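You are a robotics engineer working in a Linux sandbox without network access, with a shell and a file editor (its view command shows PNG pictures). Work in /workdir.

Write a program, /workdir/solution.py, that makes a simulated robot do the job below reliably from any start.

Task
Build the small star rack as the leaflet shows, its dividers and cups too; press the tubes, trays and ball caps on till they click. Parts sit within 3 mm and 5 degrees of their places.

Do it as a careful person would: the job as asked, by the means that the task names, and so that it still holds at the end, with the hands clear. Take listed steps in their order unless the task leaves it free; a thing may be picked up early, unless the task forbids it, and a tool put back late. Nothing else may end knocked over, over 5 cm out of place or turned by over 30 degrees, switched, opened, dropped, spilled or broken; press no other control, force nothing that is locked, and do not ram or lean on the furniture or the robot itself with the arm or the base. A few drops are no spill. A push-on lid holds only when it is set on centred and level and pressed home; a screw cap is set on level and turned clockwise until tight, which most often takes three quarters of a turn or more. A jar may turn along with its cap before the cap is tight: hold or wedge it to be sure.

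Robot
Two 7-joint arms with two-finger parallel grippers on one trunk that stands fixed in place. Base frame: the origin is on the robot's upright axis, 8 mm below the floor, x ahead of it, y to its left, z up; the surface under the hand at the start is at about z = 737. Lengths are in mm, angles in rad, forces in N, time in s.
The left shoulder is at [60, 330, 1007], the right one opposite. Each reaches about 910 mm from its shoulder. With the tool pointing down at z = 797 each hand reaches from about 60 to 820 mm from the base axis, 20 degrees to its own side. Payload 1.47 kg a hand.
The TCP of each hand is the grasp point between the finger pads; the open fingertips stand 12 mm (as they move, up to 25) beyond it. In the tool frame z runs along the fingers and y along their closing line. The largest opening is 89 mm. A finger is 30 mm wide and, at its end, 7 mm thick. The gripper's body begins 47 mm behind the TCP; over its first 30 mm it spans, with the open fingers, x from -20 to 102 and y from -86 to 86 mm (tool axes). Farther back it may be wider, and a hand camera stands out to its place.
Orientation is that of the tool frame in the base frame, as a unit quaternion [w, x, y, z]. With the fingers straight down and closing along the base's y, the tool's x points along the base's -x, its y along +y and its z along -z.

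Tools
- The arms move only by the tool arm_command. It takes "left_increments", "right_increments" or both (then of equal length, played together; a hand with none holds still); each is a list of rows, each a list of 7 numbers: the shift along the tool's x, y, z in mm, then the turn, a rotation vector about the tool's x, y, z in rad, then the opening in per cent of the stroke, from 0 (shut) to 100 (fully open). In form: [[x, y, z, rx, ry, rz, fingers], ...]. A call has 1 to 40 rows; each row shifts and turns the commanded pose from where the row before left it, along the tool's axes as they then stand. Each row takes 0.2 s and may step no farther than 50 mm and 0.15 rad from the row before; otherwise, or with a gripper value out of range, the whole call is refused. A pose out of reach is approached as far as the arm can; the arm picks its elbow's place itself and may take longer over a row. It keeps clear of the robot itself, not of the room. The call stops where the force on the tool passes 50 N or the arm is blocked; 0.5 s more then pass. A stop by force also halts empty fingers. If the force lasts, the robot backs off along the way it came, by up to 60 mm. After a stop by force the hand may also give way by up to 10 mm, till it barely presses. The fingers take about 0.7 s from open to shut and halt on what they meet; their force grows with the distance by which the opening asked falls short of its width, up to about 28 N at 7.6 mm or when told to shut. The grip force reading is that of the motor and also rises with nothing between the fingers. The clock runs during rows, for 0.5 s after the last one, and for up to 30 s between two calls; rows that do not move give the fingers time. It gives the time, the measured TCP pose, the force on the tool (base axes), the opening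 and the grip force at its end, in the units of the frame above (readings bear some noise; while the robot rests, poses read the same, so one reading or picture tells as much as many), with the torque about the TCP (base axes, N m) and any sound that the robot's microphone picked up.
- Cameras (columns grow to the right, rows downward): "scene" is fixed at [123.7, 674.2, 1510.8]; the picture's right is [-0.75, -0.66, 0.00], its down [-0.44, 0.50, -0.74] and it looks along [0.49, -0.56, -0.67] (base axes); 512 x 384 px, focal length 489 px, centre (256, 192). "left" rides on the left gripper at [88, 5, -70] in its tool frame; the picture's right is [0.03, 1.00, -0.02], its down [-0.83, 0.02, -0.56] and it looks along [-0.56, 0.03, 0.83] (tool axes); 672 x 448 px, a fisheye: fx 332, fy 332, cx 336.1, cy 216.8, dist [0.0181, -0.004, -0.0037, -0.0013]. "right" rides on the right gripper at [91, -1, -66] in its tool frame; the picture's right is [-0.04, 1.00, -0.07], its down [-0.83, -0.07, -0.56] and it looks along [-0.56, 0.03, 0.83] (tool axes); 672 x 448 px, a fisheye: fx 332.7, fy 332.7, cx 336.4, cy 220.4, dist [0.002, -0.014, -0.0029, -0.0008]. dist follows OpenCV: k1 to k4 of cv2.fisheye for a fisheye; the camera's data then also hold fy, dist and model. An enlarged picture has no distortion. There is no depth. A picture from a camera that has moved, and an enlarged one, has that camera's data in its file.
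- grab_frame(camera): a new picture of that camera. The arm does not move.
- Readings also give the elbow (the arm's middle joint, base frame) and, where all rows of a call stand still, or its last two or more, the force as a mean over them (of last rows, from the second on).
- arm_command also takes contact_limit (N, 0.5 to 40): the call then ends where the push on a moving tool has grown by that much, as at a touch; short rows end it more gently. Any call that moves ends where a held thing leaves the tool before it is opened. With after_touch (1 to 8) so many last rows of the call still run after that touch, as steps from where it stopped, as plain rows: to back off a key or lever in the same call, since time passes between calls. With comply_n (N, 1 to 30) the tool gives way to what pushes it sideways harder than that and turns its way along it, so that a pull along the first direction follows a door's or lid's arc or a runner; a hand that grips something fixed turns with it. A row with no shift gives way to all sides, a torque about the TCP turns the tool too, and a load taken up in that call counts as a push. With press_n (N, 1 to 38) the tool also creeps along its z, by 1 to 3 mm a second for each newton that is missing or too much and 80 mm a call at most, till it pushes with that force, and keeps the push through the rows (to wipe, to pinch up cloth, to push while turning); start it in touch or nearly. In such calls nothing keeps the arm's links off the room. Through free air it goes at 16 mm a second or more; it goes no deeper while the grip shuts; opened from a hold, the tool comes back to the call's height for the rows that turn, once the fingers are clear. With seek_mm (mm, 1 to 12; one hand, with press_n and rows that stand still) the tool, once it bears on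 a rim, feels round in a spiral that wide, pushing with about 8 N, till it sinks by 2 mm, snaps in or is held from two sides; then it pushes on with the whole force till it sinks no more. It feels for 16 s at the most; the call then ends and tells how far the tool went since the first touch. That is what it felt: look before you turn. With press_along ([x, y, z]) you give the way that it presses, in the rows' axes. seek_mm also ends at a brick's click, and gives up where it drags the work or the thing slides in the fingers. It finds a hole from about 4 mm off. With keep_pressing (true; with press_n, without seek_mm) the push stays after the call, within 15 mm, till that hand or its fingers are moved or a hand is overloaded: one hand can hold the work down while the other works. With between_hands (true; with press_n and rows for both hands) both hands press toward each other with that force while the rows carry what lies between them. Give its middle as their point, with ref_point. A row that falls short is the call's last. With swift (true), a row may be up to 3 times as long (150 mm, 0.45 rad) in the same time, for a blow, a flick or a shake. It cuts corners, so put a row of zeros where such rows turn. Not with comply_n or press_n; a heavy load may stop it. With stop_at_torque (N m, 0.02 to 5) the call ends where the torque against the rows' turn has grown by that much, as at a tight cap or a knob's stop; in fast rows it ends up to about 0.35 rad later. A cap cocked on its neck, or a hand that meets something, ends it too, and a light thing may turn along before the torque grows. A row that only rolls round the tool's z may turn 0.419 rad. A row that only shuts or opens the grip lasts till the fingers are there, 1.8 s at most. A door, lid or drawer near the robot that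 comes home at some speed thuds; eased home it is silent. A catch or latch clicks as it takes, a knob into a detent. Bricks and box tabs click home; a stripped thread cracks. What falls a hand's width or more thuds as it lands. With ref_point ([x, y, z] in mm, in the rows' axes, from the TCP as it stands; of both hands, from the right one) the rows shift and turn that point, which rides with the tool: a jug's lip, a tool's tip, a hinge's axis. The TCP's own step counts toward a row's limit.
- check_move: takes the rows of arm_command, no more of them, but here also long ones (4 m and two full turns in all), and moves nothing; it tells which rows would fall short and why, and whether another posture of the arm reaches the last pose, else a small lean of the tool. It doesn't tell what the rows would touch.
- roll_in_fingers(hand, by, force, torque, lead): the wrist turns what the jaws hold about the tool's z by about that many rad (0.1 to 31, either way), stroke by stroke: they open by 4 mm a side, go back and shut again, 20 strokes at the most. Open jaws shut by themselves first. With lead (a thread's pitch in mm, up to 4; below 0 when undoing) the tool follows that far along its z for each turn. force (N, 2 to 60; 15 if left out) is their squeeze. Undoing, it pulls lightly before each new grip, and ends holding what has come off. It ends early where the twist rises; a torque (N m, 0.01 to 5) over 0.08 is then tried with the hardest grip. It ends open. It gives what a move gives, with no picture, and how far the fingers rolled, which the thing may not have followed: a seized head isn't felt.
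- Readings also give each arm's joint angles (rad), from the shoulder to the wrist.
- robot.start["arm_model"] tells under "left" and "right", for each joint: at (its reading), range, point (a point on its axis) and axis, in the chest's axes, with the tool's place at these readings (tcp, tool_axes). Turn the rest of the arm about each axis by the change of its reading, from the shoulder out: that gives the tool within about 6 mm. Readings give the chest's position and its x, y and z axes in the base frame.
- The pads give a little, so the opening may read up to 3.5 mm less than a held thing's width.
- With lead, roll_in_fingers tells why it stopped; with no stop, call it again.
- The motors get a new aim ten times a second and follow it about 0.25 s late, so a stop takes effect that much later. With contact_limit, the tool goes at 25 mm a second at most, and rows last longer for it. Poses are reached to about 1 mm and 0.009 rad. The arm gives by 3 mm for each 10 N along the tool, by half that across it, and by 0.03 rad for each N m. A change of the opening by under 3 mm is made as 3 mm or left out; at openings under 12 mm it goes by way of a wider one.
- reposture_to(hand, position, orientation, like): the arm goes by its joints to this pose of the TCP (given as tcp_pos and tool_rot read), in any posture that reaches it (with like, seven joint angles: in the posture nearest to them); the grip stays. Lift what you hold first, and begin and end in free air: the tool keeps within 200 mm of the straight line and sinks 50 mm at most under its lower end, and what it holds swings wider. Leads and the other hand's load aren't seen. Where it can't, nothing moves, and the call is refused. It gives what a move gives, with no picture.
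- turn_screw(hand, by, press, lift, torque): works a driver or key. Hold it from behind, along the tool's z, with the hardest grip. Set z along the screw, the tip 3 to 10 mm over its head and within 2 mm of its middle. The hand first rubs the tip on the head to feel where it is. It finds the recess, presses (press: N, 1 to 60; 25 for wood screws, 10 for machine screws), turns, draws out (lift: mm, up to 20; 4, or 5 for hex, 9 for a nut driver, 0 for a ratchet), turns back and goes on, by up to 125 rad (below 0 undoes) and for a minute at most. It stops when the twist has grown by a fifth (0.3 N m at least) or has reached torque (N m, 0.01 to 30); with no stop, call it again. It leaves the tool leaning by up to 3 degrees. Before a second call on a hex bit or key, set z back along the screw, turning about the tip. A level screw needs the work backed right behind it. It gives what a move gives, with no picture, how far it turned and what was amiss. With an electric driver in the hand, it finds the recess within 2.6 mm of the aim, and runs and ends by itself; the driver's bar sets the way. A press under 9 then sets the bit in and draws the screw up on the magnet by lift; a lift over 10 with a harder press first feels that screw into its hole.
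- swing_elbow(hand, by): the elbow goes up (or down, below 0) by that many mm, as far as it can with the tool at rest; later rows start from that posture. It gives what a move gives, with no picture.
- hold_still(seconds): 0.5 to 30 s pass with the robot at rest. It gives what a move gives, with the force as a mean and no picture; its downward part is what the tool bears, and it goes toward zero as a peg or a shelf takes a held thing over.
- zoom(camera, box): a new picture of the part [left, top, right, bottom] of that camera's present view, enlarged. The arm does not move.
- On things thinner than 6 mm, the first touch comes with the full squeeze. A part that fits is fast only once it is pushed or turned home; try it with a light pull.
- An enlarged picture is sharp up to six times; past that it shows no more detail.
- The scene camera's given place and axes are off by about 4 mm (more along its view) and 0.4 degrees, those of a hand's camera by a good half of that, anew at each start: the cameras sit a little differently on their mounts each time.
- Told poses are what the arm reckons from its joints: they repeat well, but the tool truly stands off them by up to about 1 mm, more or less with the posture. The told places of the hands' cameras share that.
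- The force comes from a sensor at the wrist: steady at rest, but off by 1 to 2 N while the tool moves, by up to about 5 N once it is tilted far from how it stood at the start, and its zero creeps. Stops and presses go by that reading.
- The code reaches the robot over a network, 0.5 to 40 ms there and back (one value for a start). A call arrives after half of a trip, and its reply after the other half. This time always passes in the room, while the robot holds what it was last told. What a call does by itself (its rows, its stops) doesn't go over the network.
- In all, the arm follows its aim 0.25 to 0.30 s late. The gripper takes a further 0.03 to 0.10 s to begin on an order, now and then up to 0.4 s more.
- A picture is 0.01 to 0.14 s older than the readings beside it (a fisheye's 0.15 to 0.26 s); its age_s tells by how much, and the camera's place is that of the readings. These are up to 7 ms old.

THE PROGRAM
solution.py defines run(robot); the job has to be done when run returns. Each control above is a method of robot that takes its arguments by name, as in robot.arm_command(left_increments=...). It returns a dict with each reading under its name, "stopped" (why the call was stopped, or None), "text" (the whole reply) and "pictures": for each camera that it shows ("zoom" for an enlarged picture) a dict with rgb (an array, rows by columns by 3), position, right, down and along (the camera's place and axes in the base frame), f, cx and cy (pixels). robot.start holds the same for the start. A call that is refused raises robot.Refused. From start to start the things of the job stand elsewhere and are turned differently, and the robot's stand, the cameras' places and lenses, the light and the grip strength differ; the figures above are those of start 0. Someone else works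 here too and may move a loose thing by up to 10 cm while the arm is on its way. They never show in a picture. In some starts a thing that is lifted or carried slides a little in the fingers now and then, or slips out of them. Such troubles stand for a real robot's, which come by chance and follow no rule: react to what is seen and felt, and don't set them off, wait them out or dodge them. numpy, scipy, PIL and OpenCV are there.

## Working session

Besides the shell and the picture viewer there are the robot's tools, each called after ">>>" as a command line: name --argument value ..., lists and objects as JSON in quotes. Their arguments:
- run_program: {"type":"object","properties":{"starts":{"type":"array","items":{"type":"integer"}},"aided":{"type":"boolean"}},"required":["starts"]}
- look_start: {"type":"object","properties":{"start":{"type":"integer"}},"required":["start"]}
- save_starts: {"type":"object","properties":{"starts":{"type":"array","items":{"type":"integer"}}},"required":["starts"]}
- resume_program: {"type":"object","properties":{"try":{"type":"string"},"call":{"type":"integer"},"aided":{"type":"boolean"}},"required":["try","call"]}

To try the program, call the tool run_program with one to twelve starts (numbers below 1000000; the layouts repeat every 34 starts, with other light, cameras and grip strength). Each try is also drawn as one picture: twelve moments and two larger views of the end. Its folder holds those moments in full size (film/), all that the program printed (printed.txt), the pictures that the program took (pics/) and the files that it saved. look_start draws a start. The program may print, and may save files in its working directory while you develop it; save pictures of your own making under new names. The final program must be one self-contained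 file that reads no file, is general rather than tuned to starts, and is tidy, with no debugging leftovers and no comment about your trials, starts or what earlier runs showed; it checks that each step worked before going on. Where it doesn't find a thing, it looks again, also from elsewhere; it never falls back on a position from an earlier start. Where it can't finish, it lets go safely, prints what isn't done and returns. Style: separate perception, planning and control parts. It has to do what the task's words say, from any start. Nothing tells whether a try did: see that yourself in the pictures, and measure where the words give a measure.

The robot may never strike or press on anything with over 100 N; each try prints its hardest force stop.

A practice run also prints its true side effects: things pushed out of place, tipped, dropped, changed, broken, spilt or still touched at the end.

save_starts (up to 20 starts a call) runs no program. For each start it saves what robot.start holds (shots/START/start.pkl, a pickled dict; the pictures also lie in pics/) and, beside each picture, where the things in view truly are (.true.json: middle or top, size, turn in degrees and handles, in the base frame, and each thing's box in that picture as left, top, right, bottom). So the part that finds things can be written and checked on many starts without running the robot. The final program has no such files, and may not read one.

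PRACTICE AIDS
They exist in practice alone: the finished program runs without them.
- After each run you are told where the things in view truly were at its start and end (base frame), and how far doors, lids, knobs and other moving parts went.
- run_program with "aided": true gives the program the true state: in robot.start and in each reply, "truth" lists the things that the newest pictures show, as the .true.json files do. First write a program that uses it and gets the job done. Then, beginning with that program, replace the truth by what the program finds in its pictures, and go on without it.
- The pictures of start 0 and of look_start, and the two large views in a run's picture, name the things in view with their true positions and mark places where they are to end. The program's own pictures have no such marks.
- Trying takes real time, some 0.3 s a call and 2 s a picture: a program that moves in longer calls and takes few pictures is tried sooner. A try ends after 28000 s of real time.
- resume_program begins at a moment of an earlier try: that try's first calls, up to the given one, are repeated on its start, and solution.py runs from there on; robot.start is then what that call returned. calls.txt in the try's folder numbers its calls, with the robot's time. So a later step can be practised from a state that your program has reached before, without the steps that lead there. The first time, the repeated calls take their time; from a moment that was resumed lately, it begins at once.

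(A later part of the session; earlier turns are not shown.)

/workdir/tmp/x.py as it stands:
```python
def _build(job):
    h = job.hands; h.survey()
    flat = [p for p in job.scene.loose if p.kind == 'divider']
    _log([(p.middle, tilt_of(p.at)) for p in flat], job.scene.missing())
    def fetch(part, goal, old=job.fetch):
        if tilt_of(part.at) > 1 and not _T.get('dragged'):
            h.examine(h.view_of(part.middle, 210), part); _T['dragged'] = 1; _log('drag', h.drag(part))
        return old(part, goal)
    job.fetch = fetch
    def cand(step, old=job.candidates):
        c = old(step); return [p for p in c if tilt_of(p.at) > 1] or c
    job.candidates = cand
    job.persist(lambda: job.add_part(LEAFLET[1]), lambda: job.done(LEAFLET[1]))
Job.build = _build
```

```bash
cd /workdir && cat src/70_arm.py src/80_job.py
```

```text
# ======================================================================================
# CONTROL: one arm with its hand and camera
# ======================================================================================

class Arm:
    """at is the tool's measured pose, aim the commanded one; an arm is busy while it is out of its rest pose."""

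    def __init__(self, robot, side):
        self.robot, self.side = robot, side
        self.chain = Chain(robot.start, side)
        self.load, self.busy, self.clicks, self.failures = None, True, 0, []
        self.read(robot.start)
        self.aim, self.asked = self.at, STROKE
        self.lens = View(robot.start["pictures"][side])
        self.told_mount = inverse(self.at) @ self.lens.told
        self.mount = calibrate_mount(self.lens, self.told_mount, self.opening)

    @property
    def rest(self):
        """The pose, well to the side, from which the camera watches the middle of the board."""
        side = np.sign(self.chain.shoulder[1])
        return pose((560, 480 * side, 1115), tool_axes((0, -0.5 * side, -1), -side * math.pi / 2))

    @property
    def wound(self):
        """Whether the upper arm has twisted far from the posture that the planner reckons with."""
        return abs(self.joints[2]) > 1.5

    def read(self, reply):
        w, x, y, z = reply[self.side + "_tool_rot"]
        self.at = pose(reply[self.side + "_tcp_pos"], Rotation.from_quat([x, y, z, w]).as_matrix())
        self.opening = reply[self.side + "_opening"]
        self.force = np.array(reply[self.side + "_wrist_force"])
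        self.joints = np.array(reply[self.side + "_joint angles"])
        self.elbow = np.array(reply[self.side + "_elbow"])
        self.stopped = reply["stopped"]
        self.listen(reply)

    def listen(self, reply):
        heard = str(reply.get("heard", ""))
        self.clicks += heard.count("snap") + heard.count("click")
        return reply

    def failure(self, goal, reason):
        """A Trouble with a goal, which later plans will shun."""
        self.failures.append(goal)
        return Trouble(f"the {self.side} arm {reason}")

    def rows(self, poses):
        moves = [inverse(a) @ b for a, b in zip([self.aim] + poses, poses)]
        return [[float(value) for value in (*move[:3, 3], *turn_of(move), 100 * self.asked / STROKE)] for move in moves]

    def command(self, poses, **options):
        """Plays poses, one to a row, and tells whether all of them were played."""
        for first in range(0, len(poses), 40):
            batch = poses[first:first + 40]
            self.read(self.robot.arm_command(**{self.side + "_increments": self.rows(batch)}, **options))
            if self.stopped:
                way = unit(batch[-1][:3, 3] - self.aim[:3, 3])
                on_line = shifted(self.aim, way * (way @ (self.at[:3, 3] - self.aim[:3, 3])))
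                self.aim = on_line if "row's line" in self.stopped else self.at
                if self.load and "left the tool" in self.stopped:
                    raise Slipped(self)
                return False
            self.aim = batch[-1]
        return True

    def line_to(self, goal, step):
        distance, angle = gap_between(self.aim, goal)
        count = max(math.ceil(max(distance, 300 * angle) / step - 1e-3), 1)
        return [between(self.aim, goal, (k + 1) / count) for k in range(count)]

    def can_follow(self, poses):
        rows = self.rows(poses[::-1 - len(poses) // 41][::-1])
        return "every row is in reach" in self.robot.check_move(**{self.side + "_increments": rows})["text"]

    def follow(self, poses):
        """Plays poses through free air, and makes sure that the hand ends at the last one."""
        goal = poses[-1]
        for _ in range(3):
            if not self.command(poses + [goal]) and "left the tool" not in self.stopped:
                raise self.failure(goal, "was stopped on its way")
            if gap_between(self.at, self.aim)[0] > 1.5:
                self.command([self.aim] * 2)
            distance, angle = gap_between(self.at, goal)
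            if distance < 2.5 and angle < 0.025:
                self.aim = between(self.aim, self.at, 0.35)
                return
            self.aim = self.at
            if distance > 40:
                break
            poses = self.line_to(goal, 8)
        raise self.failure(goal, "fell short")

    def move(self, goal, step=10.0):
        self.follow(self.line_to(goal, step))

    def settle(self, goal):
        """Comes down to just over a goal in small steps, making up for what the arm misses to the side."""
        for height in (6.0, 3.5, 2.0, 1.0, 0.4, 0.0, 0.0):
            self.command(self.line_to(shifted(goal, Z * height), 5))
            self.aim = between(self.aim, self.at, 0.7)
            if height <= 2 and length((self.at - goal)[:2, 3]) < 0.35:
                break

    def feel(self, goal, force, step=5.0):
        """Goes straight toward a goal till the push grows by a force; tells how many mm are left."""
        self.command(self.line_to(goal, step) + [goal], contact_limit=force)
        return float(length(goal[:3, 3] - self.at[:3, 3])) if self.stopped else 0.0

    def bear_down(self, forces, idle):
        """From a touch, pushes straight down with each force in turn till there is a click, and eases off again.

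        The aim makes up for the way that the arm gives, so that the fingers drag nothing aside."""
        touch, clicks = self.at, self.clicks
        for force in forces:
            give = self.chain.give(self.joints, force * Z + idle - self.force)
            give += 0.7 * np.r_[(self.at - touch)[:2, 3], 0, turn_of(self.at @ inverse(touch))]
            aim = pose(self.aim[:3, 3] - give[:3], turn(-give[3:]) @ self.aim[:3, :3])
            if not self.command(self.line_to(aim, 2.5) + [aim]) or self.clicks > clicks or gap_between(self.at, touch)[0] > 14:
                break
        self.command(self.line_to(touch, 6))

    def wipe(self, move, force):
        """From a touch, goes sideways while it pushes down with a force."""
        self.command([self.aim] * 3 + self.line_to(shifted(self.aim, move), 4), press_n=force, press_along=(-self.aim[2, :3]).tolist())
        self.aim = self.at

    def set_opening(self, width):
        self.asked = width
        self.command([self.aim])

    def unwind(self):
        """Takes the planner's posture again; the hand has to be in free air."""
        x, y, z, w = Rotation.from_matrix(self.at[:3, :3]).as_quat()
        try:
            self.read(self.robot.reposture_to(hand=self.side, position=self.at[:3, 3].tolist(), orientation=[w, x, y, z],
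                                              like=self.chain.solve(self.at[None])[0][0].tolist()))
        except self.robot.Refused:
            return
        self.aim = self.at

    def look(self, target=None, radius=60.0):
        """A picture of the hand's camera, enlarged around a target if one is given."""
        picture = None
        if target is not None:
            self.lens.camera = self.at @ self.mount
            middle, half = self.lens.project(target), max(radius * self.lens.scale(target), 40)
            box = np.clip([middle - half, middle + half], 0, self.lens.size)
            if (box[1] - box[0]).min() > half:
                picture = self.listen(self.robot.zoom(camera=self.side, box=[int(value) for value in box.ravel()]))["pictures"]["zoom"]
        if picture is None:
            picture = self.listen(self.robot.grab_frame(camera=self.side))["pictures"][self.side]
        view = View(picture, inverse(self.told_mount) @ self.mount)
        view.tool = view.told @ inverse(self.told_mount)
        view.hand.add_solids(hand_shape(self.opening, self.mount), view.tool)
        return view.mask([])


class Slipped(Trouble):
    """An arm no longer holds its load."""

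    def __init__(self, arm):
        super().__init__(f"the {arm.load.part} is not in the {arm.side} hand")
        self.where = apply(arm.at @ arm.load.held, PROBES[arm.load.part.kind].mean(0))
        arm.load = None


# ======================================================================================
# THE JOB
# ======================================================================================

SPARE_TRIES = 12


class Job:
    def __init__(self, robot):
        self.scene = Scene()
        self.hands, self.site = Hands(robot, self.scene), None

    def open_seats(self, step):
        taken = [part.seat[:3, 3] for part in self.scene.built if step.takes(part)]
        return [seat for seat in step.seats if all(length(seat[:3, 3] - place) > 10 for place in taken)]

    def done(self, step):
        return not self.open_seats(step) and all(part.home for part in self.scene.built if step.takes(part))

    def steps_for(self, part):
        """The steps still to be done that take such a part."""
        return [step for step in LEAFLET if step.takes(part) and not self.done(step)]

    def is_due(self, part):
        """Whether a part may go on the rack now."""
        return bool(self.scene.built) and next(step for step in LEAFLET if not self.done(step)).takes(part)

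    def goal_for(self, part):
        """The next place in the rack that takes such a part."""
        return (self.scene.rack if self.scene.built else self.site) @ self.open_seats(self.steps_for(part)[0])[0]

    def candidates(self, step):
        """The loose parts that a step takes; missing ones are looked for first."""
        scene, hands = self.scene, self.hands
        if scene.missing():
            hands.search(lambda: not scene.missing(), most=3)
        if not hands.search(lambda: any(step.takes(part) for part in scene.loose)):
            raise Trouble(f"no {step.colour} {step.kind} is to be found")
        return [part for part in scene.loose if step.takes(part)]

    def relay(self, part, later=None):
        """Moves a loose part to a spot from where it can go to the rack, also in a later terrain; tells whether it could."""
        hands = self.hands
        rest = plan_relay(hands.arms, self.scene, part, self.goal_for(part), later)
        arm = hands.pick_up(part, rest, True) if rest is not None or later is None else None
        if arm:
            self.put_aside(arm, rest)
        return bool(arm)

    def put_aside(self, arm, rest=None):
        """Puts a load down at a resting pose, or wherever there is room."""
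        hands = self.hands
        if rest is None or plan_put(arm, hands.terrain(), rest) is None:
            rest = plan_unload(hands.arms, arm, self.scene, self.goal_for(arm.load.part))
        if rest is None:
            raise NoRoom(f"there is no room to put the {arm.load.part} down")
        hands.set_down(arm, rest)

    def make_room(self, part):
        """Frees a part that no hand can get at: takes a neighbour away, or else drags the part itself."""
        scene, hands = self.scene, self.hands
        blocker = find_blocker(hands.arms, scene, part)
        if not (blocker and self.relay(blocker, hands.terrain(blocker).fenced(part.middle, 70))) and not hands.drag(part):
            scene.parts.remove(part)
            hands.hint = part.middle
            hands.study(part.colour, part.middle)
            raise Trouble(f"no hand can get at the {part}")

    def fetch(self, part, goal):
        """Takes a part for a goal, by way of the other hand or of stopovers if need be, and gives the arm that holds it."""
        hands = self.hands
        for _ in range(6):
            if tilt_of(part.at) > 0.5 and not part.examined:
                hands.examine(hands.view_of(part.middle, 210), part)
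            arm = hands.pick_up(part, goal)
            if arm is None and part.kind == "divider":
                giver = hands.pick_up(part, None, True)
                arm = giver and hands.hand_over(giver, goal)
            if arm:
                return arm
            if not self.relay(part):
                self.make_room(part)
        raise Trouble(f"the {part} can't be brought to its place")

    def terrain_before(self, step, rack):
        """The terrain as it will be when the last part of a step is fetched."""
        steps_done = LEAFLET[:LEAFLET.index(step) + 1]
        built = [Part(done.colour, done.kind, rack @ seat) for done in steps_done[:-1] for seat in done.seats]
        later = [part for part in self.scene.loose if not step.takes(part) and any(other.takes(part) for other in LEAFLET[len(steps_done):])]
        return Terrain(self.scene.board, built + later)

    def clear_round(self, rack, base):
        """Moves away the parts that are in the way of the rack, or that it would shut in as it grows."""
        for part in self.scene.loose:
            gap = outside_rack(rack[None], apply(part.at, HULLS[part.kind]))[0]
            if part is not base and part in self.scene.parts and gap < (8 if part.kind == "divider" and base else 130):
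                step = self.steps_for(part)[0]
                later = self.terrain_before(step, rack)
                if gap < 8 or not any(stays_in_reach(self.hands.arms, part, rack @ seat, later) for seat in step.seats):
                    try:
                        self.relay(part, later)
                    except Trouble as trouble:
                        self.recover(trouble)

    def lay_base(self, step):
        """Puts the base tray where the rack can be built."""
        hands, base = self.hands, self.candidates(step)[0]
        site = self.site = choose_site(hands.arms, self.scene, base)
        if gap_between(site, base.at)[0] > 0:
            self.clear_round(site, base)
            arm = self.fetch(base, site)
            hands.set_down(arm, site)
            hands.examine(arm, base)
        base.seat, base.home = pose(), True

    def add_part(self, step):
        """Builds one more part of a step in."""
        scene, hands = self.scene, self.hands
        part = next((part for part in scene.built if not part.home), None)
        holder = next((arm for arm in hands.arms if arm.load), None)
        if holder:
            part, seats = holder.load.part, self.open_seats(step)
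            hands.seat(holder, min(seats, key=lambda seat: plan_put(holder, hands.terrain(), scene.rack @ seat) is None))
        elif part is None:
            if step.kind == "tube" and len(self.open_seats(step)) == len(step.seats):
                self.clear_round(scene.rack, None)
            parts, seats = self.candidates(step), self.open_seats(step)
            laters = [self.terrain_before(later, scene.rack) for later in self.steps_for(parts[0])[1:]]
            i, j = choose_pair(hands.arms, scene, parts, [scene.rack @ seat for seat in seats], laters)
            part = parts[i]
            hands.seat(self.fetch(part, scene.rack @ seats[j]), seats[j])
        if not part.home:
            hands.finish(part)

    def recover(self, trouble):
        """Gets the hands clear after a trouble, and empty too, unless it is only the rack that has moved."""
        hands = self.hands
        if isinstance(trouble, Slipped):
            hands.hint = trouble.where
        for arm in hands.arms:
            if arm.busy:
                hands.lift_clear(arm)
        for arm in hands.arms:
            if arm.load and not (isinstance(trouble, (RackMoved, NoRoom)) and self.is_due(arm.load.part)):
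                self.put_aside(arm)

    def persist(self, action, done):
        """Repeats an action till done() holds, and recovers from a few troubles on the way."""
        trouble, spare = None, SPARE_TRIES
        while trouble or not done():
            try:
                if trouble:
                    self.recover(trouble)
                    trouble = None
                else:
                    action()
            except Trouble as new:
                trouble, spare = new, spare - 1
                if spare < 0:
                    raise
                print(f"Trying again: {new}.")

    def build(self):
        self.persist(self.hands.survey, lambda: self.scene.parts)
        for step in LEAFLET:
            action = self.lay_base if step is LEAFLET[0] else self.add_part
            self.persist(functools.partial(action, step), functools.partial(self.done, step))

    def leave(self):
        """Puts down whatever is still held, and takes both hands away."""
        hands = self.hands
        for arm in sorted(hands.arms, key=lambda arm: not arm.busy):
            for action in (hands.abandon_load, hands.rest, hands.lift_clear, hands.rest):
                try:
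                    action(arm)
                except Trouble as trouble:
                    print(f"While leaving: {trouble}.")


def run(robot):
    job = Job(robot)
    try:
        job.build()
    except Trouble as trouble:
        print(f"Stopped: {trouble}.")
    finally:
        job.leave()
    undone = [f"{number} ({step.colour} {step.kind})" for number, step in enumerate(LEAFLET, 1) if not job.done(step)]
    print("Steps not done: " + ", ".join(undone) if undone else "The rack is built.")
```

```bash
cd /workdir && cat src/75_skills.py
```

```text
# ======================================================================================
# CONTROL: looking, taking, putting and pressing
# ======================================================================================

# Half the width (mm) of an enlarged picture of each kind, and how far over its seat each first meets the rack.
CLOSE_UP = {"tray": 125, "divider": 75, "tube": 48, "cap": 32, "cup": 55}
ENTRY = {"tray": PEG, "divider": RIM - FLOOR_TOP, "tube": PEG, "cap": PEG, "cup": 16.0}
HOVER, SEATED = 16.0, 4.5
# The force (N) under which the chamfers guide each kind in, and where to aim, try after try, if they don't.
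GUIDING = {"tray": 7.0, "divider": 4.0, "tube": 10.0, "cap": 10.0, "cup": 4.0}
NUDGES = [0 * X] * 2 + [1.3 * turn(Z * side * DEG) @ X for side in (60, 240, 120, 300, 0, 180)] + [0 * X]
# Where to press each push fit, one spot after the other till it clicks.
PRESS_SPOTS = {"tray": [(x, y, FLOOR_TOP) for x, y in ((0, 0), (25, 0), (-25, 0), (0, 18), (0, -18))],
               "tube": [Z * TUBE_LENGTH] * 3, "cap": [Z * (BALL_HEIGHT + BALL_RADIUS)] * 3}
TOUCH, PRESS = 4.0, (14.0, 23.0, 31.0, 37.0, 42.0)


class Hands:
    """Both arms at work on a scene; one works while the other rests."""

    def __init__(self, robot, scene):
        self.scene = scene
        self.arms = [Arm(robot, side) for side in ("left", "right")]
        self.hint = scene.board[:3, 3]

    @property
    def loads(self):
        return [arm.load.part for arm in self.arms if arm.load]

    def terrain(self, without=None):
        return Terrain(self.scene.board, self.scene.others(without))

    def other(self, arm):
        return self.arms[arm is self.arms[0]]

    def rest(self, arm):
        if arm.busy:
            arm.follow(plan_route(arm, self.terrain(), arm.rest))
            if abs(arm.joints[2]) > 0.8:
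                arm.unwind()
            if not arm.load and arm.asked < STROKE:
                arm.set_opening(STROKE)
            arm.busy = False

    def travel(self, arm, goal, opening=None, alone=True):
        """Brings a hand to a goal; an arm that can't get there, or winds itself up, starts anew from its rest pose."""
        if alone:
            self.rest(self.other(arm))
        for again in (False, True):
            if again:
                self.rest(arm)
            route = plan_route(arm, self.terrain(), goal, opening)
            if len(route) < 4 or arm.can_follow(route):
                arm.busy = True
                if opening is not None:
                    arm.asked = opening
                arm.follow(route)
                if again or len(route) < 4 or not arm.wound:
                    return
        raise arm.failure(goal, "can't get to where it should go")

    def lift_clear(self, arm, least=0.0):
        """Goes straight up till the fingers, and what they hold, are over everything near them."""
        points = finger_points(round(arm.opening))
        if arm.load:
            points = np.vstack([points, apply(arm.load.held, HULLS[arm.load.part.kind])])
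        rise = max(self.terrain().rise_in_transit(apply(arm.aim, points), 6) + 5, least)
        if rise > 1:
            arm.move(shifted(arm.aim, Z * min(rise, 90)), 9)

    def view_of(self, target, distance, way=-Z, spin=None):
        """Brings a camera to where it sees a target, from farther off if there is no room, and gives that arm."""
        try:
            arm, tool = plan_look(self.arms, self.terrain(), target, distance, way, spin)
        except Trouble:
            if distance > 450:
                raise
            return self.view_of(target, distance + 50, way, spin)
        self.travel(arm, tool, None if arm.load else STROKE)
        return arm

    def survey(self):
        """Looks over the whole table, if need be once more from elsewhere, and finds the board and the parts."""
        spots = [(370, 340), (590, 360), (590, 120), (370, 110), (370, -110), (590, -120), (590, -360), (370, -340)]
        views = [self.view_of(np.array((x, y, BOARD_GUESS)), 360, spin=math.pi).look() for x, y in spots]
        board = find_board(views)
        if board.support < 0.6:
            views += [self.view_of(np.array((1.3 * x - 140, 1.2 * y, BOARD_GUESS)), 300).look() for x, y in spots[::-1]]
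            board = find_board(views)
        if board.support < SURE:
            raise Trouble("the board is not to be seen")
        self.scene.board = shifted(board.at, Z * 1.5)
        self.scene.find(views)
        if not self.scene.parts:
            raise Trouble("no part is to be seen")
        self.scene.level_board()
        self.search(lambda: not self.scene.missing(), views, 6)

    def hidden_share(self, spot, way, parts):
        """How much of the ground round a spot some parts hide from a camera that looks along a way."""
        blockers = Shape()
        for part in parts:
            blockers.add_solids(part.shape, part.at)
        return blockers.hides(spot + grid(steps(24, 12), steps(24, 12), [0]), spot - 300 * way).mean()

    def study(self, colour, spot):
        """Looks at a spot from several sides for a missing part of a colour; gives that part, or None."""
        ways = [-Z] + [unit((math.cos(side), math.sin(side), -1.3)) for side in np.arange(8) * math.pi / 4]
        views = []
        for _ in range(4):
            def cost(way):
                overlap = sum(max(0.9 - angle_between(way, spot - view.eye), 0) for view in views)
                return overlap + self.hidden_share(spot, way, self.scene.parts)

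            ways.sort(key=cost)
            views.append(self.view_of(spot, 340 if (colour, "tray") in KIT else 240, ways.pop(0)).look())
        return self.scene.find_tumbled(views, self.loads, colour, spot)

    def search(self, found, views=(), most=12):
        """Looks, each time where least has been seen, till found() holds; tells whether it does."""
        scene, views, studied = self.scene, list(views), []
        for count in range(most):
            if found():
                break
            spot = scene.least_seen(views, self.hint)
            ways = [-Z] + [unit((math.cos(side), math.sin(side), -1.3)) for side in count + np.arange(6)]
            way = min(ways, key=lambda way: self.hidden_share(spot, way, scene.built))
            if scene.built and count == 2:
                spot, way = scene.top_tray.middle, -Z
            try:
                views.append(self.view_of(spot, 330 if count % 3 < 2 else 250, way).look())
            except Trouble:
                views.append(self.view_of((spot + scene.board[:3, 3]) / 2, 380, way).look())
            scene.find(views[-8:], self.loads, spot, (230, 280))
            for colour, place in scene.sightings(views[-1], self.loads):
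                wanted = not found() and any(colour == other for other, _ in scene.missing(self.loads))
                if wanted and len(studied) < 5 and all(length(place - other) > 45 for other in studied):
                    studied.append(place)
                    self.study(colour, place)
        return found()

    def examine(self, arm, part):
        """Fits a loose part from close by, and sees whether its neighbours are still where they were."""
        scene, wide = self.scene, arm.look()
        scene.forget_moved(wide, part)
        if not scene.refit(part, wide if part.kind == "tray" else arm.look(part.middle, CLOSE_UP[part.kind] + 6)):
            scene.parts.remove(part)
            self.hint = part.middle
            for colour, place in scene.sightings(wide, self.loads):
                if colour == part.colour and length((place - part.middle)[:2]) < CLOSE_UP[part.kind] and self.study(colour, place):
                    break
            raise Trouble(f"the {part} does not lie as it seemed to")
        if scene.missing(self.loads):
            scene.find([wide], self.loads, part.middle, (200, 200))

    def side_views(self, arm, target, radius):
        """What the resting arm sees of a target at the rack, lined up by the top tray."""
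        view, tray = self.other(arm).look(target, radius), self.scene.top_tray
        view.hand.add_solids(hand_shape(arm.opening, arm.mount), arm.at)
        return [view] if register(view.mask(self.scene.others(tray) + self.loads), tray.shape, tray.at) else []

    def look_at_load(self, arm, at_rack=False):
        """Measures how the hand holds its load and, at the rack, where that stands; tells whether the load was seen.

        The hand's own camera sees a divider edge-on, so the other arm has to help with that."""
        load, part = arm.load, arm.load.part
        if arm.opening < 0.35 * min(load.grasp.width, 3):
            raise Slipped(arm)
        if part.kind == "cap" and arm.opening < 2 * SLEEVE_RADIUS - 3:
            load.lodge(arm.opening)
            return False
        part.at = arm.at @ load.held
        views = [arm.look()] + ([arm.look(part.middle - 8 * Z, CLOSE_UP[part.kind] + 6)] if part.kind in ROUND else [])
        if at_rack:
            self.see_rack(views)
            if part.kind == "divider":
                views += self.side_views(arm, part.middle - 15 * Z, 100)
        fit = fit_held(load, [view.mask(self.scene.parts) for view in views])
        edge_on = part.kind == "divider" and load.grasp.width < SHOULDER and len(views) < 2
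        if fit.support > SURE and not edge_on:
            load.held = inverse(views[0].tool) @ fit.at
        part.at = arm.at @ load.held
        return fit.support > SURE

    def grip(self, pick, part, origin):
        """Shuts the fingers on a part."""
        arm = pick.arm
        arm.set_opening(0)
        arm.load = Load(part, pick.grasp, inverse(pick.tool) @ part.at, origin)
        if not pick.grasp.fits(arm.opening):
            slipped = Slipped(arm)
            arm.failures.append(pick.tool)
            arm.set_opening(min(max(pick.grasp.opening, arm.opening + 4), STROKE))
            raise slipped

    def pull_free(self, arm):
        """Lifts a load off gently, as the board would come along with one that is wedged; that is levered out."""
        start, at = arm.aim, arm.aim @ arm.load.held
        for side, force in ((0, 5), (1, 4), (-1, 4), (1, 7.5), (-1, 7.5)):
            pivot = at @ pose(Y * side * 50)
            tipped = pivot @ pose(axes=turn(X * -side * 11 * DEG)) @ inverse(pivot) @ start
            if not (side and arm.feel(tipped, force)) and not arm.feel(shifted(tipped, Z * 15), force):
                return
            arm.command(arm.line_to(start, 5))
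        stuck = arm.failure(start, f"can't get the {arm.load.part} loose")
        self.let_go(arm)
        raise stuck

    def pick_up(self, part, goal, anyhow=False):
        """Takes a loose part so that it can go to a goal, if there is one, and gives the arm; None if no arm can do that."""
        arm = None
        for _ in range(4):
            terrain = self.terrain(part)
            pick = plan_pick(self.arms, terrain, part, goal, open_grasps(self.arms, terrain, part) if anyhow else GRASPS[part.kind])
            if pick is None:
                return None
            fingers = apply(pick.tool, finger_points(round(pick.grasp.opening)))
            over = shifted(pick.tool, Z * max(APPROACH, terrain.top + TUBE_LENGTH + 12 - fingers[:, 2].min()))
            distance, angle = gap_between(pick.arm.aim, over)
            if pick.arm is arm and distance < 14 and angle < 0.3:
                break
            arm = pick.arm
            self.travel(arm, over, pick.grasp.opening)
            self.examine(arm, part)
        arm = pick.arm
        self.travel(arm, over, pick.grasp.opening)
        self.hint, part.examined, part.studied = part.middle, False, False
        way = [pick.tool @ pose(-Z * 20)] * bool(abs(pick.tool[2, 1]) > 0.15) + [pick.tool]
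        if any(arm.feel(tool, TOUCH + 1) > 3.5 for tool in way):
            raise arm.failure(pick.tool, f"met something on its way to the {part}")
        if pick.grasp.by_the_tips and not arm.stopped:
            arm.feel(shifted(pick.tool, -Z * 5), TOUCH - 1, 1.5)
        self.scene.parts.remove(part)
        self.grip(pick, part, part.at)
        self.pull_free(arm)
        self.lift_clear(arm)
        self.look_at_load(arm)
        if part.kind == "cap" and (safer := plan_retreat(arm, self.terrain(), self.scene.board)) is not None:
            self.travel(arm, safer)
        return arm

    def drag(self, part):
        """Slides a part, under shut fingertips, to where it has more room; tells whether there was a way to."""
        plan = plan_drag(self.arms, self.scene, part)
        if plan is None:
            return False
        arm, tool, move = plan
        self.travel(arm, shifted(tool, Z * (TUBE_LENGTH + 12)), 0)
        if arm.feel(shifted(tool, Z * 5), TOUCH) > 3.5 or not (arm.stopped or arm.feel(shifted(tool, -Z * 6), TOUCH - 1.5, 1.5)):
            raise arm.failure(tool, f"did not come down on the {part}")
        arm.wipe(move, TOUCH)
        self.lift_clear(arm)
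        part.at, part.studied = shifted(part.at, move), False
        self.examine(self.view_of(part.middle, 210), part)
        return True

    def hand_over(self, giver, goal):
        """Has the other hand take a load in such a way that it can go to a goal, and gives that arm."""
        taker, load = self.other(giver), giver.load
        tool, pick = plan_hand_over(giver, taker, self.terrain(), goal)
        self.rest(giver)
        self.travel(taker, pick.tool @ pose(-Z * STAND_OFF), pick.grasp.opening + 6)
        self.travel(giver, tool @ pose(-Z * STAND_OFF), alone=False)
        giver.move(tool)
        before = tool @ load.held
        self.look_at_load(giver)
        pick.tool = load.part.at @ inverse(before) @ pick.tool
        try:
            taker.move(pick.tool @ pose(-Z * APPROACH))
            if taker.feel(pick.tool, TOUCH) > 3.5:
                raise taker.failure(pick.tool, f"met something on its way to the {load.part}")
            self.grip(pick, load.part, load.origin)
            giver.load = None
            giver.set_opening(load.grasp.opening)
        finally:
            for arm in (giver, taker):
                if not arm.load:
                    arm.move(arm.aim @ pose(-Z * STAND_OFF))
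        self.rest(giver)
        return taker

    def carry_over(self, arm, goal, height):
        """Brings the load to a height over a goal."""
        tool = plan_put(arm, self.terrain(), goal)
        if tool is None:
            raise Trouble(f"the {arm.load.part} can't be put down as it is held")
        self.travel(arm, shifted(tool, Z * height))

    def tool_for(self, arm, goal):
        """The tool pose nearest to the present one that puts the load at a goal."""
        load = arm.load
        return nearest_like(load.part.kind, goal, arm.aim @ load.held) @ inverse(load.held)

    def let_go(self, arm):
        """Opens the fingers and rises; the load is then part of the scene again."""
        load, arm.load = arm.load, None
        load.part.at = self.scene.come_to_rest(load.part.kind, arm.at @ load.held)
        self.scene.parts.append(load.part)
        arm.set_opening(load.grasp.opening)
        self.lift_clear(arm)

    def set_down(self, arm, goal):
        """Puts the load down on the board."""
        self.carry_over(arm, goal, TUBE_LENGTH + 14)
        self.look_at_load(arm)
        tool = self.tool_for(arm, goal)
        arm.move(shifted(tool, Z * (TUBE_LENGTH + 8)))
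        self.hint = goal[:3, 3]
        if arm.feel(shifted(tool, Z * 5), TOUCH) > 8:
            raise Trouble(f"the {arm.load.part} met something on its way down")
        if not arm.stopped:
            arm.feel(shifted(tool, -Z * 5), TOUCH - 1.5, 1.5)
        self.let_go(arm)

    def abandon_load(self, arm):
        """Lowers a load, if there is one, till it rests on something, and lets go."""
        if arm.load:
            lowest = apply(arm.aim @ arm.load.held, HULLS[arm.load.part.kind])[:, 2].min()
            arm.busy = True
            arm.feel(shifted(arm.aim, Z * (self.scene.board[2, 3] - BOARD_THICKNESS - lowest)), TOUCH)
            self.let_go(arm)

    def see_rack(self, views, without=None):
        """Fits the rack in some views; if it is not there, looks for it."""
        if not self.scene.fit_rack(views, self.loads, without):
            for way in (-Z, (0, 0.6, -1), (0, -0.6, -1)):
                if self.scene.find_rack(self.view_of(self.scene.top_tray.middle, 280, way).look()):
                    break
            raise RackMoved("the rack is not where it was")

    def seat(self, arm, seat):
        """Lowers the load into its seat in the rack, and lets go."""
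        scene, part, clicks = self.scene, arm.load.part, arm.clicks
        entry = ENTRY[part.kind]
        self.carry_over(arm, scene.rack @ seat, entry + HOVER)
        for nudge in NUDGES:
            if not self.look_at_load(arm, True):
                raise Trouble(f"the {part} is askew in the hand")
            tool = self.tool_for(arm, scene.rack @ shifted(seat, nudge))
            distance, angle = gap_between(arm.aim, shifted(tool, Z * (entry + HOVER)))
            if distance > 7 or angle > 0.09:
                self.carry_over(arm, scene.rack @ seat, entry + HOVER)
                continue
            arm.settle(shifted(tool, Z * (entry + 2.5)))
            arm.feel(shifted(tool, Z * (2.5 if part.kind == "cap" else -1)), GUIDING[part.kind], 1.5)
            if arm.at[2, 3] - tool[2, 3] < SEATED + 0.5:
                if part.kind in ROUND and not (self.look_at_load(arm) and offset_between(part.kind, scene.rack @ seat, part.at) < 12):
                    raise Trouble(f"the {part} has moved in the hand")
                part.seat = inverse(scene.rack) @ nearest_like(part.kind, scene.rack @ seat, part.at)
                part.home = arm.clicks > clicks
                self.let_go(arm)
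                scene.move_rack(scene.rack)
                return
            arm.move(shifted(arm.aim, Z * (tool[2, 3] + entry + HOVER - arm.aim[2, 3])), 6)
        raise Trouble(f"the {part} does not go into its place")

    def check_seated(self, arm, part):
        """Looks whether a part sits at its seat; if in doubt, from more sides. One that does not is loose again."""
        scene, views = self.scene, [arm.look()]
        self.see_rack(views, None if part.kind == "tray" else part)
        if part.kind != "tray":
            views += self.side_views(arm, part.middle, 100)
        fit = scene.fit_seated(part, views)
        if fit.support > 0.55 and offset_between(part.kind, part.at, fit.at) < SEATED:
            return
        scene.parts.remove(part)
        self.hint = part.middle
        found = self.study(part.colour, part.middle)
        if not found or found.kind != part.kind or offset_between(part.kind, part.at, found.at) > SEATED:
            raise Trouble(f"the {part} did not stay in its place")
        scene.parts[scene.parts.index(found)] = part

    def press(self, part, spot):
        """Presses a spot of a part down with shut fingertips, and tells whether there was a click."""
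        arm, tool = plan_press(self.arms, self.terrain(), apply(part.at, spot))
        self.travel(arm, shifted(tool, Z * 15), 0)
        before, clicks = apply(part.at, spot), arm.clicks
        self.see_rack([arm.look()])
        tool = shifted(tool, apply(part.at, spot) - before)
        arm.move(shifted(tool, Z * 9), 5)
        idle = arm.force
        if arm.feel(shifted(tool, -Z * 6), TOUCH - 1, 2.0):
            arm.bear_down(PRESS, idle)
        arm.move(shifted(tool, Z * 15), 6)
        return arm.clicks > clicks

    def finish(self, part):
        """Presses a seated part home where it is a push fit, and checks it."""
        if not any(self.press(part, spot) for spot in PRESS_SPOTS.get(part.kind, [])):
            self.check_seated(next(arm for arm in self.arms if arm.busy), part)
        part.home = True
```

```bash
cd /workdir && ./mkres 17 15 59 tmp/x.py && echo ok && cat dev/tap.py | head -120
```

```text
ok


# ---------------------------------------------------------------- dev tap (not in the final build)
import pickle, time, traceback, os
np.set_printoptions(precision=1, suppress=True, linewidth=200)
_T = dict(t=0, n=0, log=open('log.txt', 'w'), fits=[], k=0, truth=None)
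def _log(*a): print('%6.1f #%d' % (_T['t'], _T['n']), *a, file=_T['log'], flush=True)
def _p(t): return '%s r%s' % (t[:3, 3], turn_of(t) / DEG)
def _d(a, b): return '%s r%s' % (a[:3, 3] - b[:3, 3], turn_of(a @ inverse(b)) / DEG)
class _Tap:
    def __init__(s, r): s.r = r; s.start = r.start; s.Refused = r.Refused
    def __getattr__(s, k):
        def f(**kw):
            r = getattr(s.r, k)(**kw); _T['n'] += 1; _T['t'] = r.get('t', _T['t']); _T['reply'] = r
            if r.get('heard'): _log('   HEARD', r['heard'])
            if r.get('stopped') and 'as much as was asked' not in r['stopped']: _log('   STOP', r['stopped'])
            if k == 'check_move':
                if 'every row is in reach' not in r['text']: _log('   CHECK', r['text'][:300].replace('\n', ' '))
            elif k not in ('arm_command', 'zoom', 'grab_frame'): _log('   ', k, {a: b for a, b in kw.items() if np.size(b) < 8})
            return r
        return f
def _wrap(owner, name, before=None, after=None):
    old = owner[name] if isinstance(owner, dict) else getattr(owner, name)
    def new(*a, **kw):
        if before: before(*a, **kw)
        r = old(*a, **kw)
        if after: after(r, *a, **kw)
        return r
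    owner.__setitem__(name, new) if isinstance(owner, dict) else setattr(owner, name, new)
def _rec(tag, views, **kw):
    _T['k'] += 1
    _T['fits'].append(dict(k=_T['k'], tag=tag, views=[dict(v.meta, solids=(v.blockers.frames, v.blockers.halves, v.blockers.rounds)) for v in views if hasattr(v, 'meta')], **kw))
    return 'f%d' % _T['k']
def _look_after(v, arm, *a, **k):
    v.meta = dict(n=_T['n'], side=arm.side, camera=v.camera, told=v.told, tool=v.tool, focal=v.focal, centre=v.centre, lens=v.lens, opening=arm.opening, mount=arm.mount)
    cv2.imwrite('v%04d.jpg' % _T['n'], v.rgb[..., ::-1], [cv2.IMWRITE_JPEG_QUALITY, 96, cv2.IMWRITE_JPEG_SAMPLING_FACTOR, cv2.IMWRITE_JPEG_SAMPLING_FACTOR_444])
_G = globals()
_wrap(Arm, 'look', after=_look_after)
_wrap(Arm, 'feel', after=lambda r, s, goal, force, *a: _log('   feel', s.side[0], force, 'left %.1f' % r, 'off', _d(s.at, goal), 'F', s.force))
_wrap(Chain, 'give', lambda s, q, f: _log('      F', np.array(_T['reply'][('left' if s.shoulder[1] > 0 else 'right') + '_wrist_force']), np.array(_T['reply'][('left' if s.shoulder[1] > 0 else 'right') + '_tcp_pos'])))
_wrap(Arm, 'settle', lambda s, g: _T.__setitem__('n0', _T['n']), lambda r, s, g: _log('   settle', _T['n'] - _T['n0'], _d(s.at, g)))
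def _reg0(v, *a): _T['cam'] = v.camera
def _reg1(ok, v, *a): v.meta['camera'] = v.camera; _log('   register', ok, 's%.2f' % _T['sup'], (v.camera - _T['cam'])[:3, 3])
_wrap(_G, 'register', _reg0, _reg1)
_wrap(Arm, 'set_opening', after=lambda r, s, w: _log('   opening', w, '->', s.opening, 'F', s.force))
_wrap(Arm, 'follow', after=lambda r, s, poses: _log('   go', s.side[0], len(poses), s.at[:3, 3], 'tilt %d spin %d' % (angle_between(s.at[:3, 2], -Z) / DEG, spin_of(s.at) / DEG), 'err', _d(s.at, poses[-1]), 'q3 %.1f' % s.joints[2]))
_wrap(_G, 'fit_held', after=lambda f, load, views: _log('   held', load.part.kind, _rec('held', views, kind=load.part.kind, at=f.at, prior=views[0].tool @ load.held, pad=load.grasp.pad, width=load.grasp.width), 's%.2f n%d' % (f.support, f.count), 'moved', _d(pose(-load.grasp.pad) @ inverse(views[0].tool) @ f.at @ inverse(load.held) @ pose(load.grasp.pad), pose())))
def _refit0(s, part, views): _T['was'] = part.at
_wrap(Scene, 'refit', _refit0, lambda ok, s, part, views: _log('   refit', part, _rec('refit', [views], kind=part.kind, at=part.at, prior=_T['was']), ok, 's%.2f' % (edge_support(part.shape, part.at, [views]).support if ok else _T['sup']), part.at[:3, 3], 'tilt %.0f' % (tilt_of(part.at) / DEG), 'moved', _d(part.at, _T['was'])))
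def _rack0(s, *a, **k): _T['was'] = s.rack
def _rack1(ok, s, views, also=(), without=None):
    top = max((p for p in s.built if p.kind == 'tray' and p is not without), key=lambda p: p.seat[2, 3])
    _log('   rack', _rec('rack', views, kind='tray', at=top.at, prior=_T['was'] @ top.seat), ok, 's%.2f' % _T['sup'], 'moved', _d(top.at, _T['was'] @ top.seat), 'tilt %.2f' % (tilt_of(s.rack) / DEG))
_wrap(_G, 'refine_pose', after=lambda f, *a, **k: _T.__setitem__('sup', f.support))
_wrap(Scene, 'fit_rack', _rack0, _rack1)
_wrap(Scene, 'fit_seated', after=lambda f, s, part, views: _log('   seated', part, _rec('seated', views, kind=part.kind, at=f.at, prior=part.at), 's%.2f n%d' % (f.support, f.count), 'off', _d(inverse(part.at) @ f.at, pose())))
def _find0(s, *a, **k): _T['parts'] = list(s.parts)
_wrap(Scene, 'find', _find0, lambda r, s, views, *a, **k: _log('find', _rec('find', views, board=s.board, parts=[(p.colour, p.kind, p.at, p.seat) for p in _T['parts']], args=a[1:], new=[(p.colour, p.kind, p.at) for p in s.parts if p not in _T['parts']]), '; '.join('%s %s t%d' % (p, p.middle.round(), tilt_of(p.at) / DEG) for p in s.parts if p not in _T['parts']), 'missing', s.missing()))
_wrap(Scene, 'find_tumbled', _find0, lambda p, s, views, held, colour, spot: _log('tumbled', _rec('tumbled', views, board=s.board, parts=[(q.colour, q.kind, q.at, q.seat) for q in _T['parts']], args=(colour, spot), new=[(p.colour, p.kind, p.at)] if p else []), colour, spot, p and '%s %s t%d s%.2f' % (p, p.middle.round(), tilt_of(p.at) / DEG, edge_support(p.shape, p.at, views).support)))
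_wrap(Scene, 'forget_moved', _find0, lambda r, s, view, target: [_log('   FORGOT', p, p.middle, _rec('forgot', [view.mask(s.parts)], kind=p.kind, at=p.at, prior=p.at)) for p in _T['parts'] if p not in s.parts])
_wrap(_G, 'plan_pick', after=lambda p, arms, t, part, goal, gs: _log(' pick?', part, part.middle.round(), p and '%s grasp %d w%.0f lean %.0f slant %.2f cost %.1f' % (p.arm.side, gs.index(p.grasp), p.grasp.width, angle_between(p.tool[:3, 2], -Z) / DEG, p.tool[2, 1], p.cost)))
_wrap(_G, 'choose_site', after=lambda r, arms, s, base: _log('site', _p(r), 'from', _p(base.at), 'board', _p(s.board)))
for _n in ('set_down', 'seat', 'press', 'finish', 'search', 'hand_over', 'study', 'drag'): _wrap(Hands, _n, lambda *a, _n=_n, **k: _log(' ' + _n.upper()))
_wrap(Arm, 'wipe', after=lambda r, s, move, f: _log('   wipe', move, s.at[:3, 3], 'F', s.force))
for _n in ('relay', 'recover', 'make_room'): _wrap(Job, _n, lambda s, a, *b, _n=_n: _log(_n.upper(), a))
def _state(job):
    import copy
    d = dict(board=job.scene.board, parts=[(p.colour, p.kind, p.at, p.seat, p.home) for p in job.scene.parts], arms=[(a.mount, a.told_mount, a.aim, a.asked, a.busy, a.lens.__dict__ | dict(rgb=None, tones=None, _field=None, _open=None, hand=None, blockers=None)) for a in job.hands.arms], model={k: job.hands.arms[0].robot.start[k] for k in ('arm_model', 'chest position', 'chest axes')})
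    _T.setdefault('states', {})[_T['n']] = d
def _add0(job, step): _state(job); _log('== STEP', LEAFLET.index(step) + 1, step.colour, step.kind, 'cpu %.0f' % time.process_time())
_wrap(Job, 'add_part', _add0); _wrap(Job, 'lay_base', _add0)
_run = run
import builtins
def print(*a, **k):
    if k.get('file') or not str(a[0]).startswith(('Step', 'Trying')): builtins.print(*a, **k)
    elif str(a[0]).startswith('Steps'): builtins.print(a[0][:40])
def run(robot):
    t0 = time.time()
    try: _run(_Tap(robot))
    except Exception: print(traceback.format_exc().splitlines()[-1][:150]); _log(traceback.format_exc())
    pickle.dump(dict(fits=_T['fits'], states=_T.get('states')), open('fits.pkl', 'wb')); print('wall %.0f sim %.0f cpu %.0f calls %d' % (time.time() - t0, _T['t'], time.process_time(), _T['n']))
```

>>> resume_program --try "017_start15" --call 59

```text
start 15: the program ran to its end; ended at 281 s after 106 calls; force stops 0; side effects: none; picture: runs/030_start15/film.png
truly, at the start (base frame, mm): pink star tray middle [572.0, 57.0, 774.0], turned -156.0 degrees; purple divider middle [441.0, 44.0, 766.0], turned -160.0 degrees; purple divider middle [391.0, 45.0, 766.0], turned -167.0 degrees; purple divider middle [460.0, -110.0, 766.0], turned -169.0 degrees; purple divider middle [420.0, -90.0, 766.0], turned 179.0 degrees; purple hanging cup middle [383.0, 301.0, 767.0], turned 165.0 degrees; purple hanging cup middle [434.0, -314.0, 767.0], turned 13.0 degrees; yellow star tray middle [589.0, 351.0, 771.0], turned 91.0 degrees; orange star tray middle [702.0, -278.0, 774.0], turned -22.0 degrees; white tube middle [525.0, -219.0, 779.0], turned 162.0 degrees; white tube middle [560.0, -293.0, 779.0], turned 156.0 degrees; white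 tube middle [469.0, 261.0, 779.0], turned -146.0 degrees; white tube middle [469.0, 351.0, 779.0], turned -77.0 degrees; blue tube middle [462.0, 176.0, 779.0], turned 108.0 degrees; blue tube middle [521.0, -250.0, 779.0], turned 48.0 degrees; blue tube middle [473.0, 216.0, 779.0], turned -132.0 degrees
truly, at the end (base frame, mm): pink star tray middle [566.0, -4.0, 774.0], turned -84.0 degrees; purple divider middle [561.0, 36.0, 782.0], turned -84.0 degrees; purple divider middle [391.0, 45.0, 766.0], turned -167.0 degrees; purple divider middle [571.0, -43.0, 782.0], turned -84.0 degrees; purple divider middle [420.0, -90.0, 766.0], turned 179.0 degrees; purple hanging cup middle [383.0, 301.0, 767.0], turned 165.0 degrees; purple hanging cup middle [434.0, -314.0, 767.0], turned 13.0 degrees; yellow star tray middle [589.0, 351.0, 771.0], turned 91.0 degrees; orange star tray middle [702.0, -278.0, 774.0], turned -22.0 degrees; white tube middle [525.0, -219.0, 779.0], turned 162.0 degrees; white tube middle [560.0, -293.0, 779.0], turned 156.0 degrees; white tube middle [469.0, 261.0, 779.0], turned -146.0 degrees; white tube middle [469.0, 351.0, 779.0], turned -77.0 degrees; blue tube middle [462.0, 176.0, 779.0], turned 108.0 degrees; blue tube middle [522.0, -250.0, 779.0], turned 48.0 degrees; blue tube middle [473.0, 216.0, 779.0], turned -132.0 degrees
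Steps not done: 3 (white tube), 4 (yello
wall 195 sim 281 cpu 14 calls 106
```

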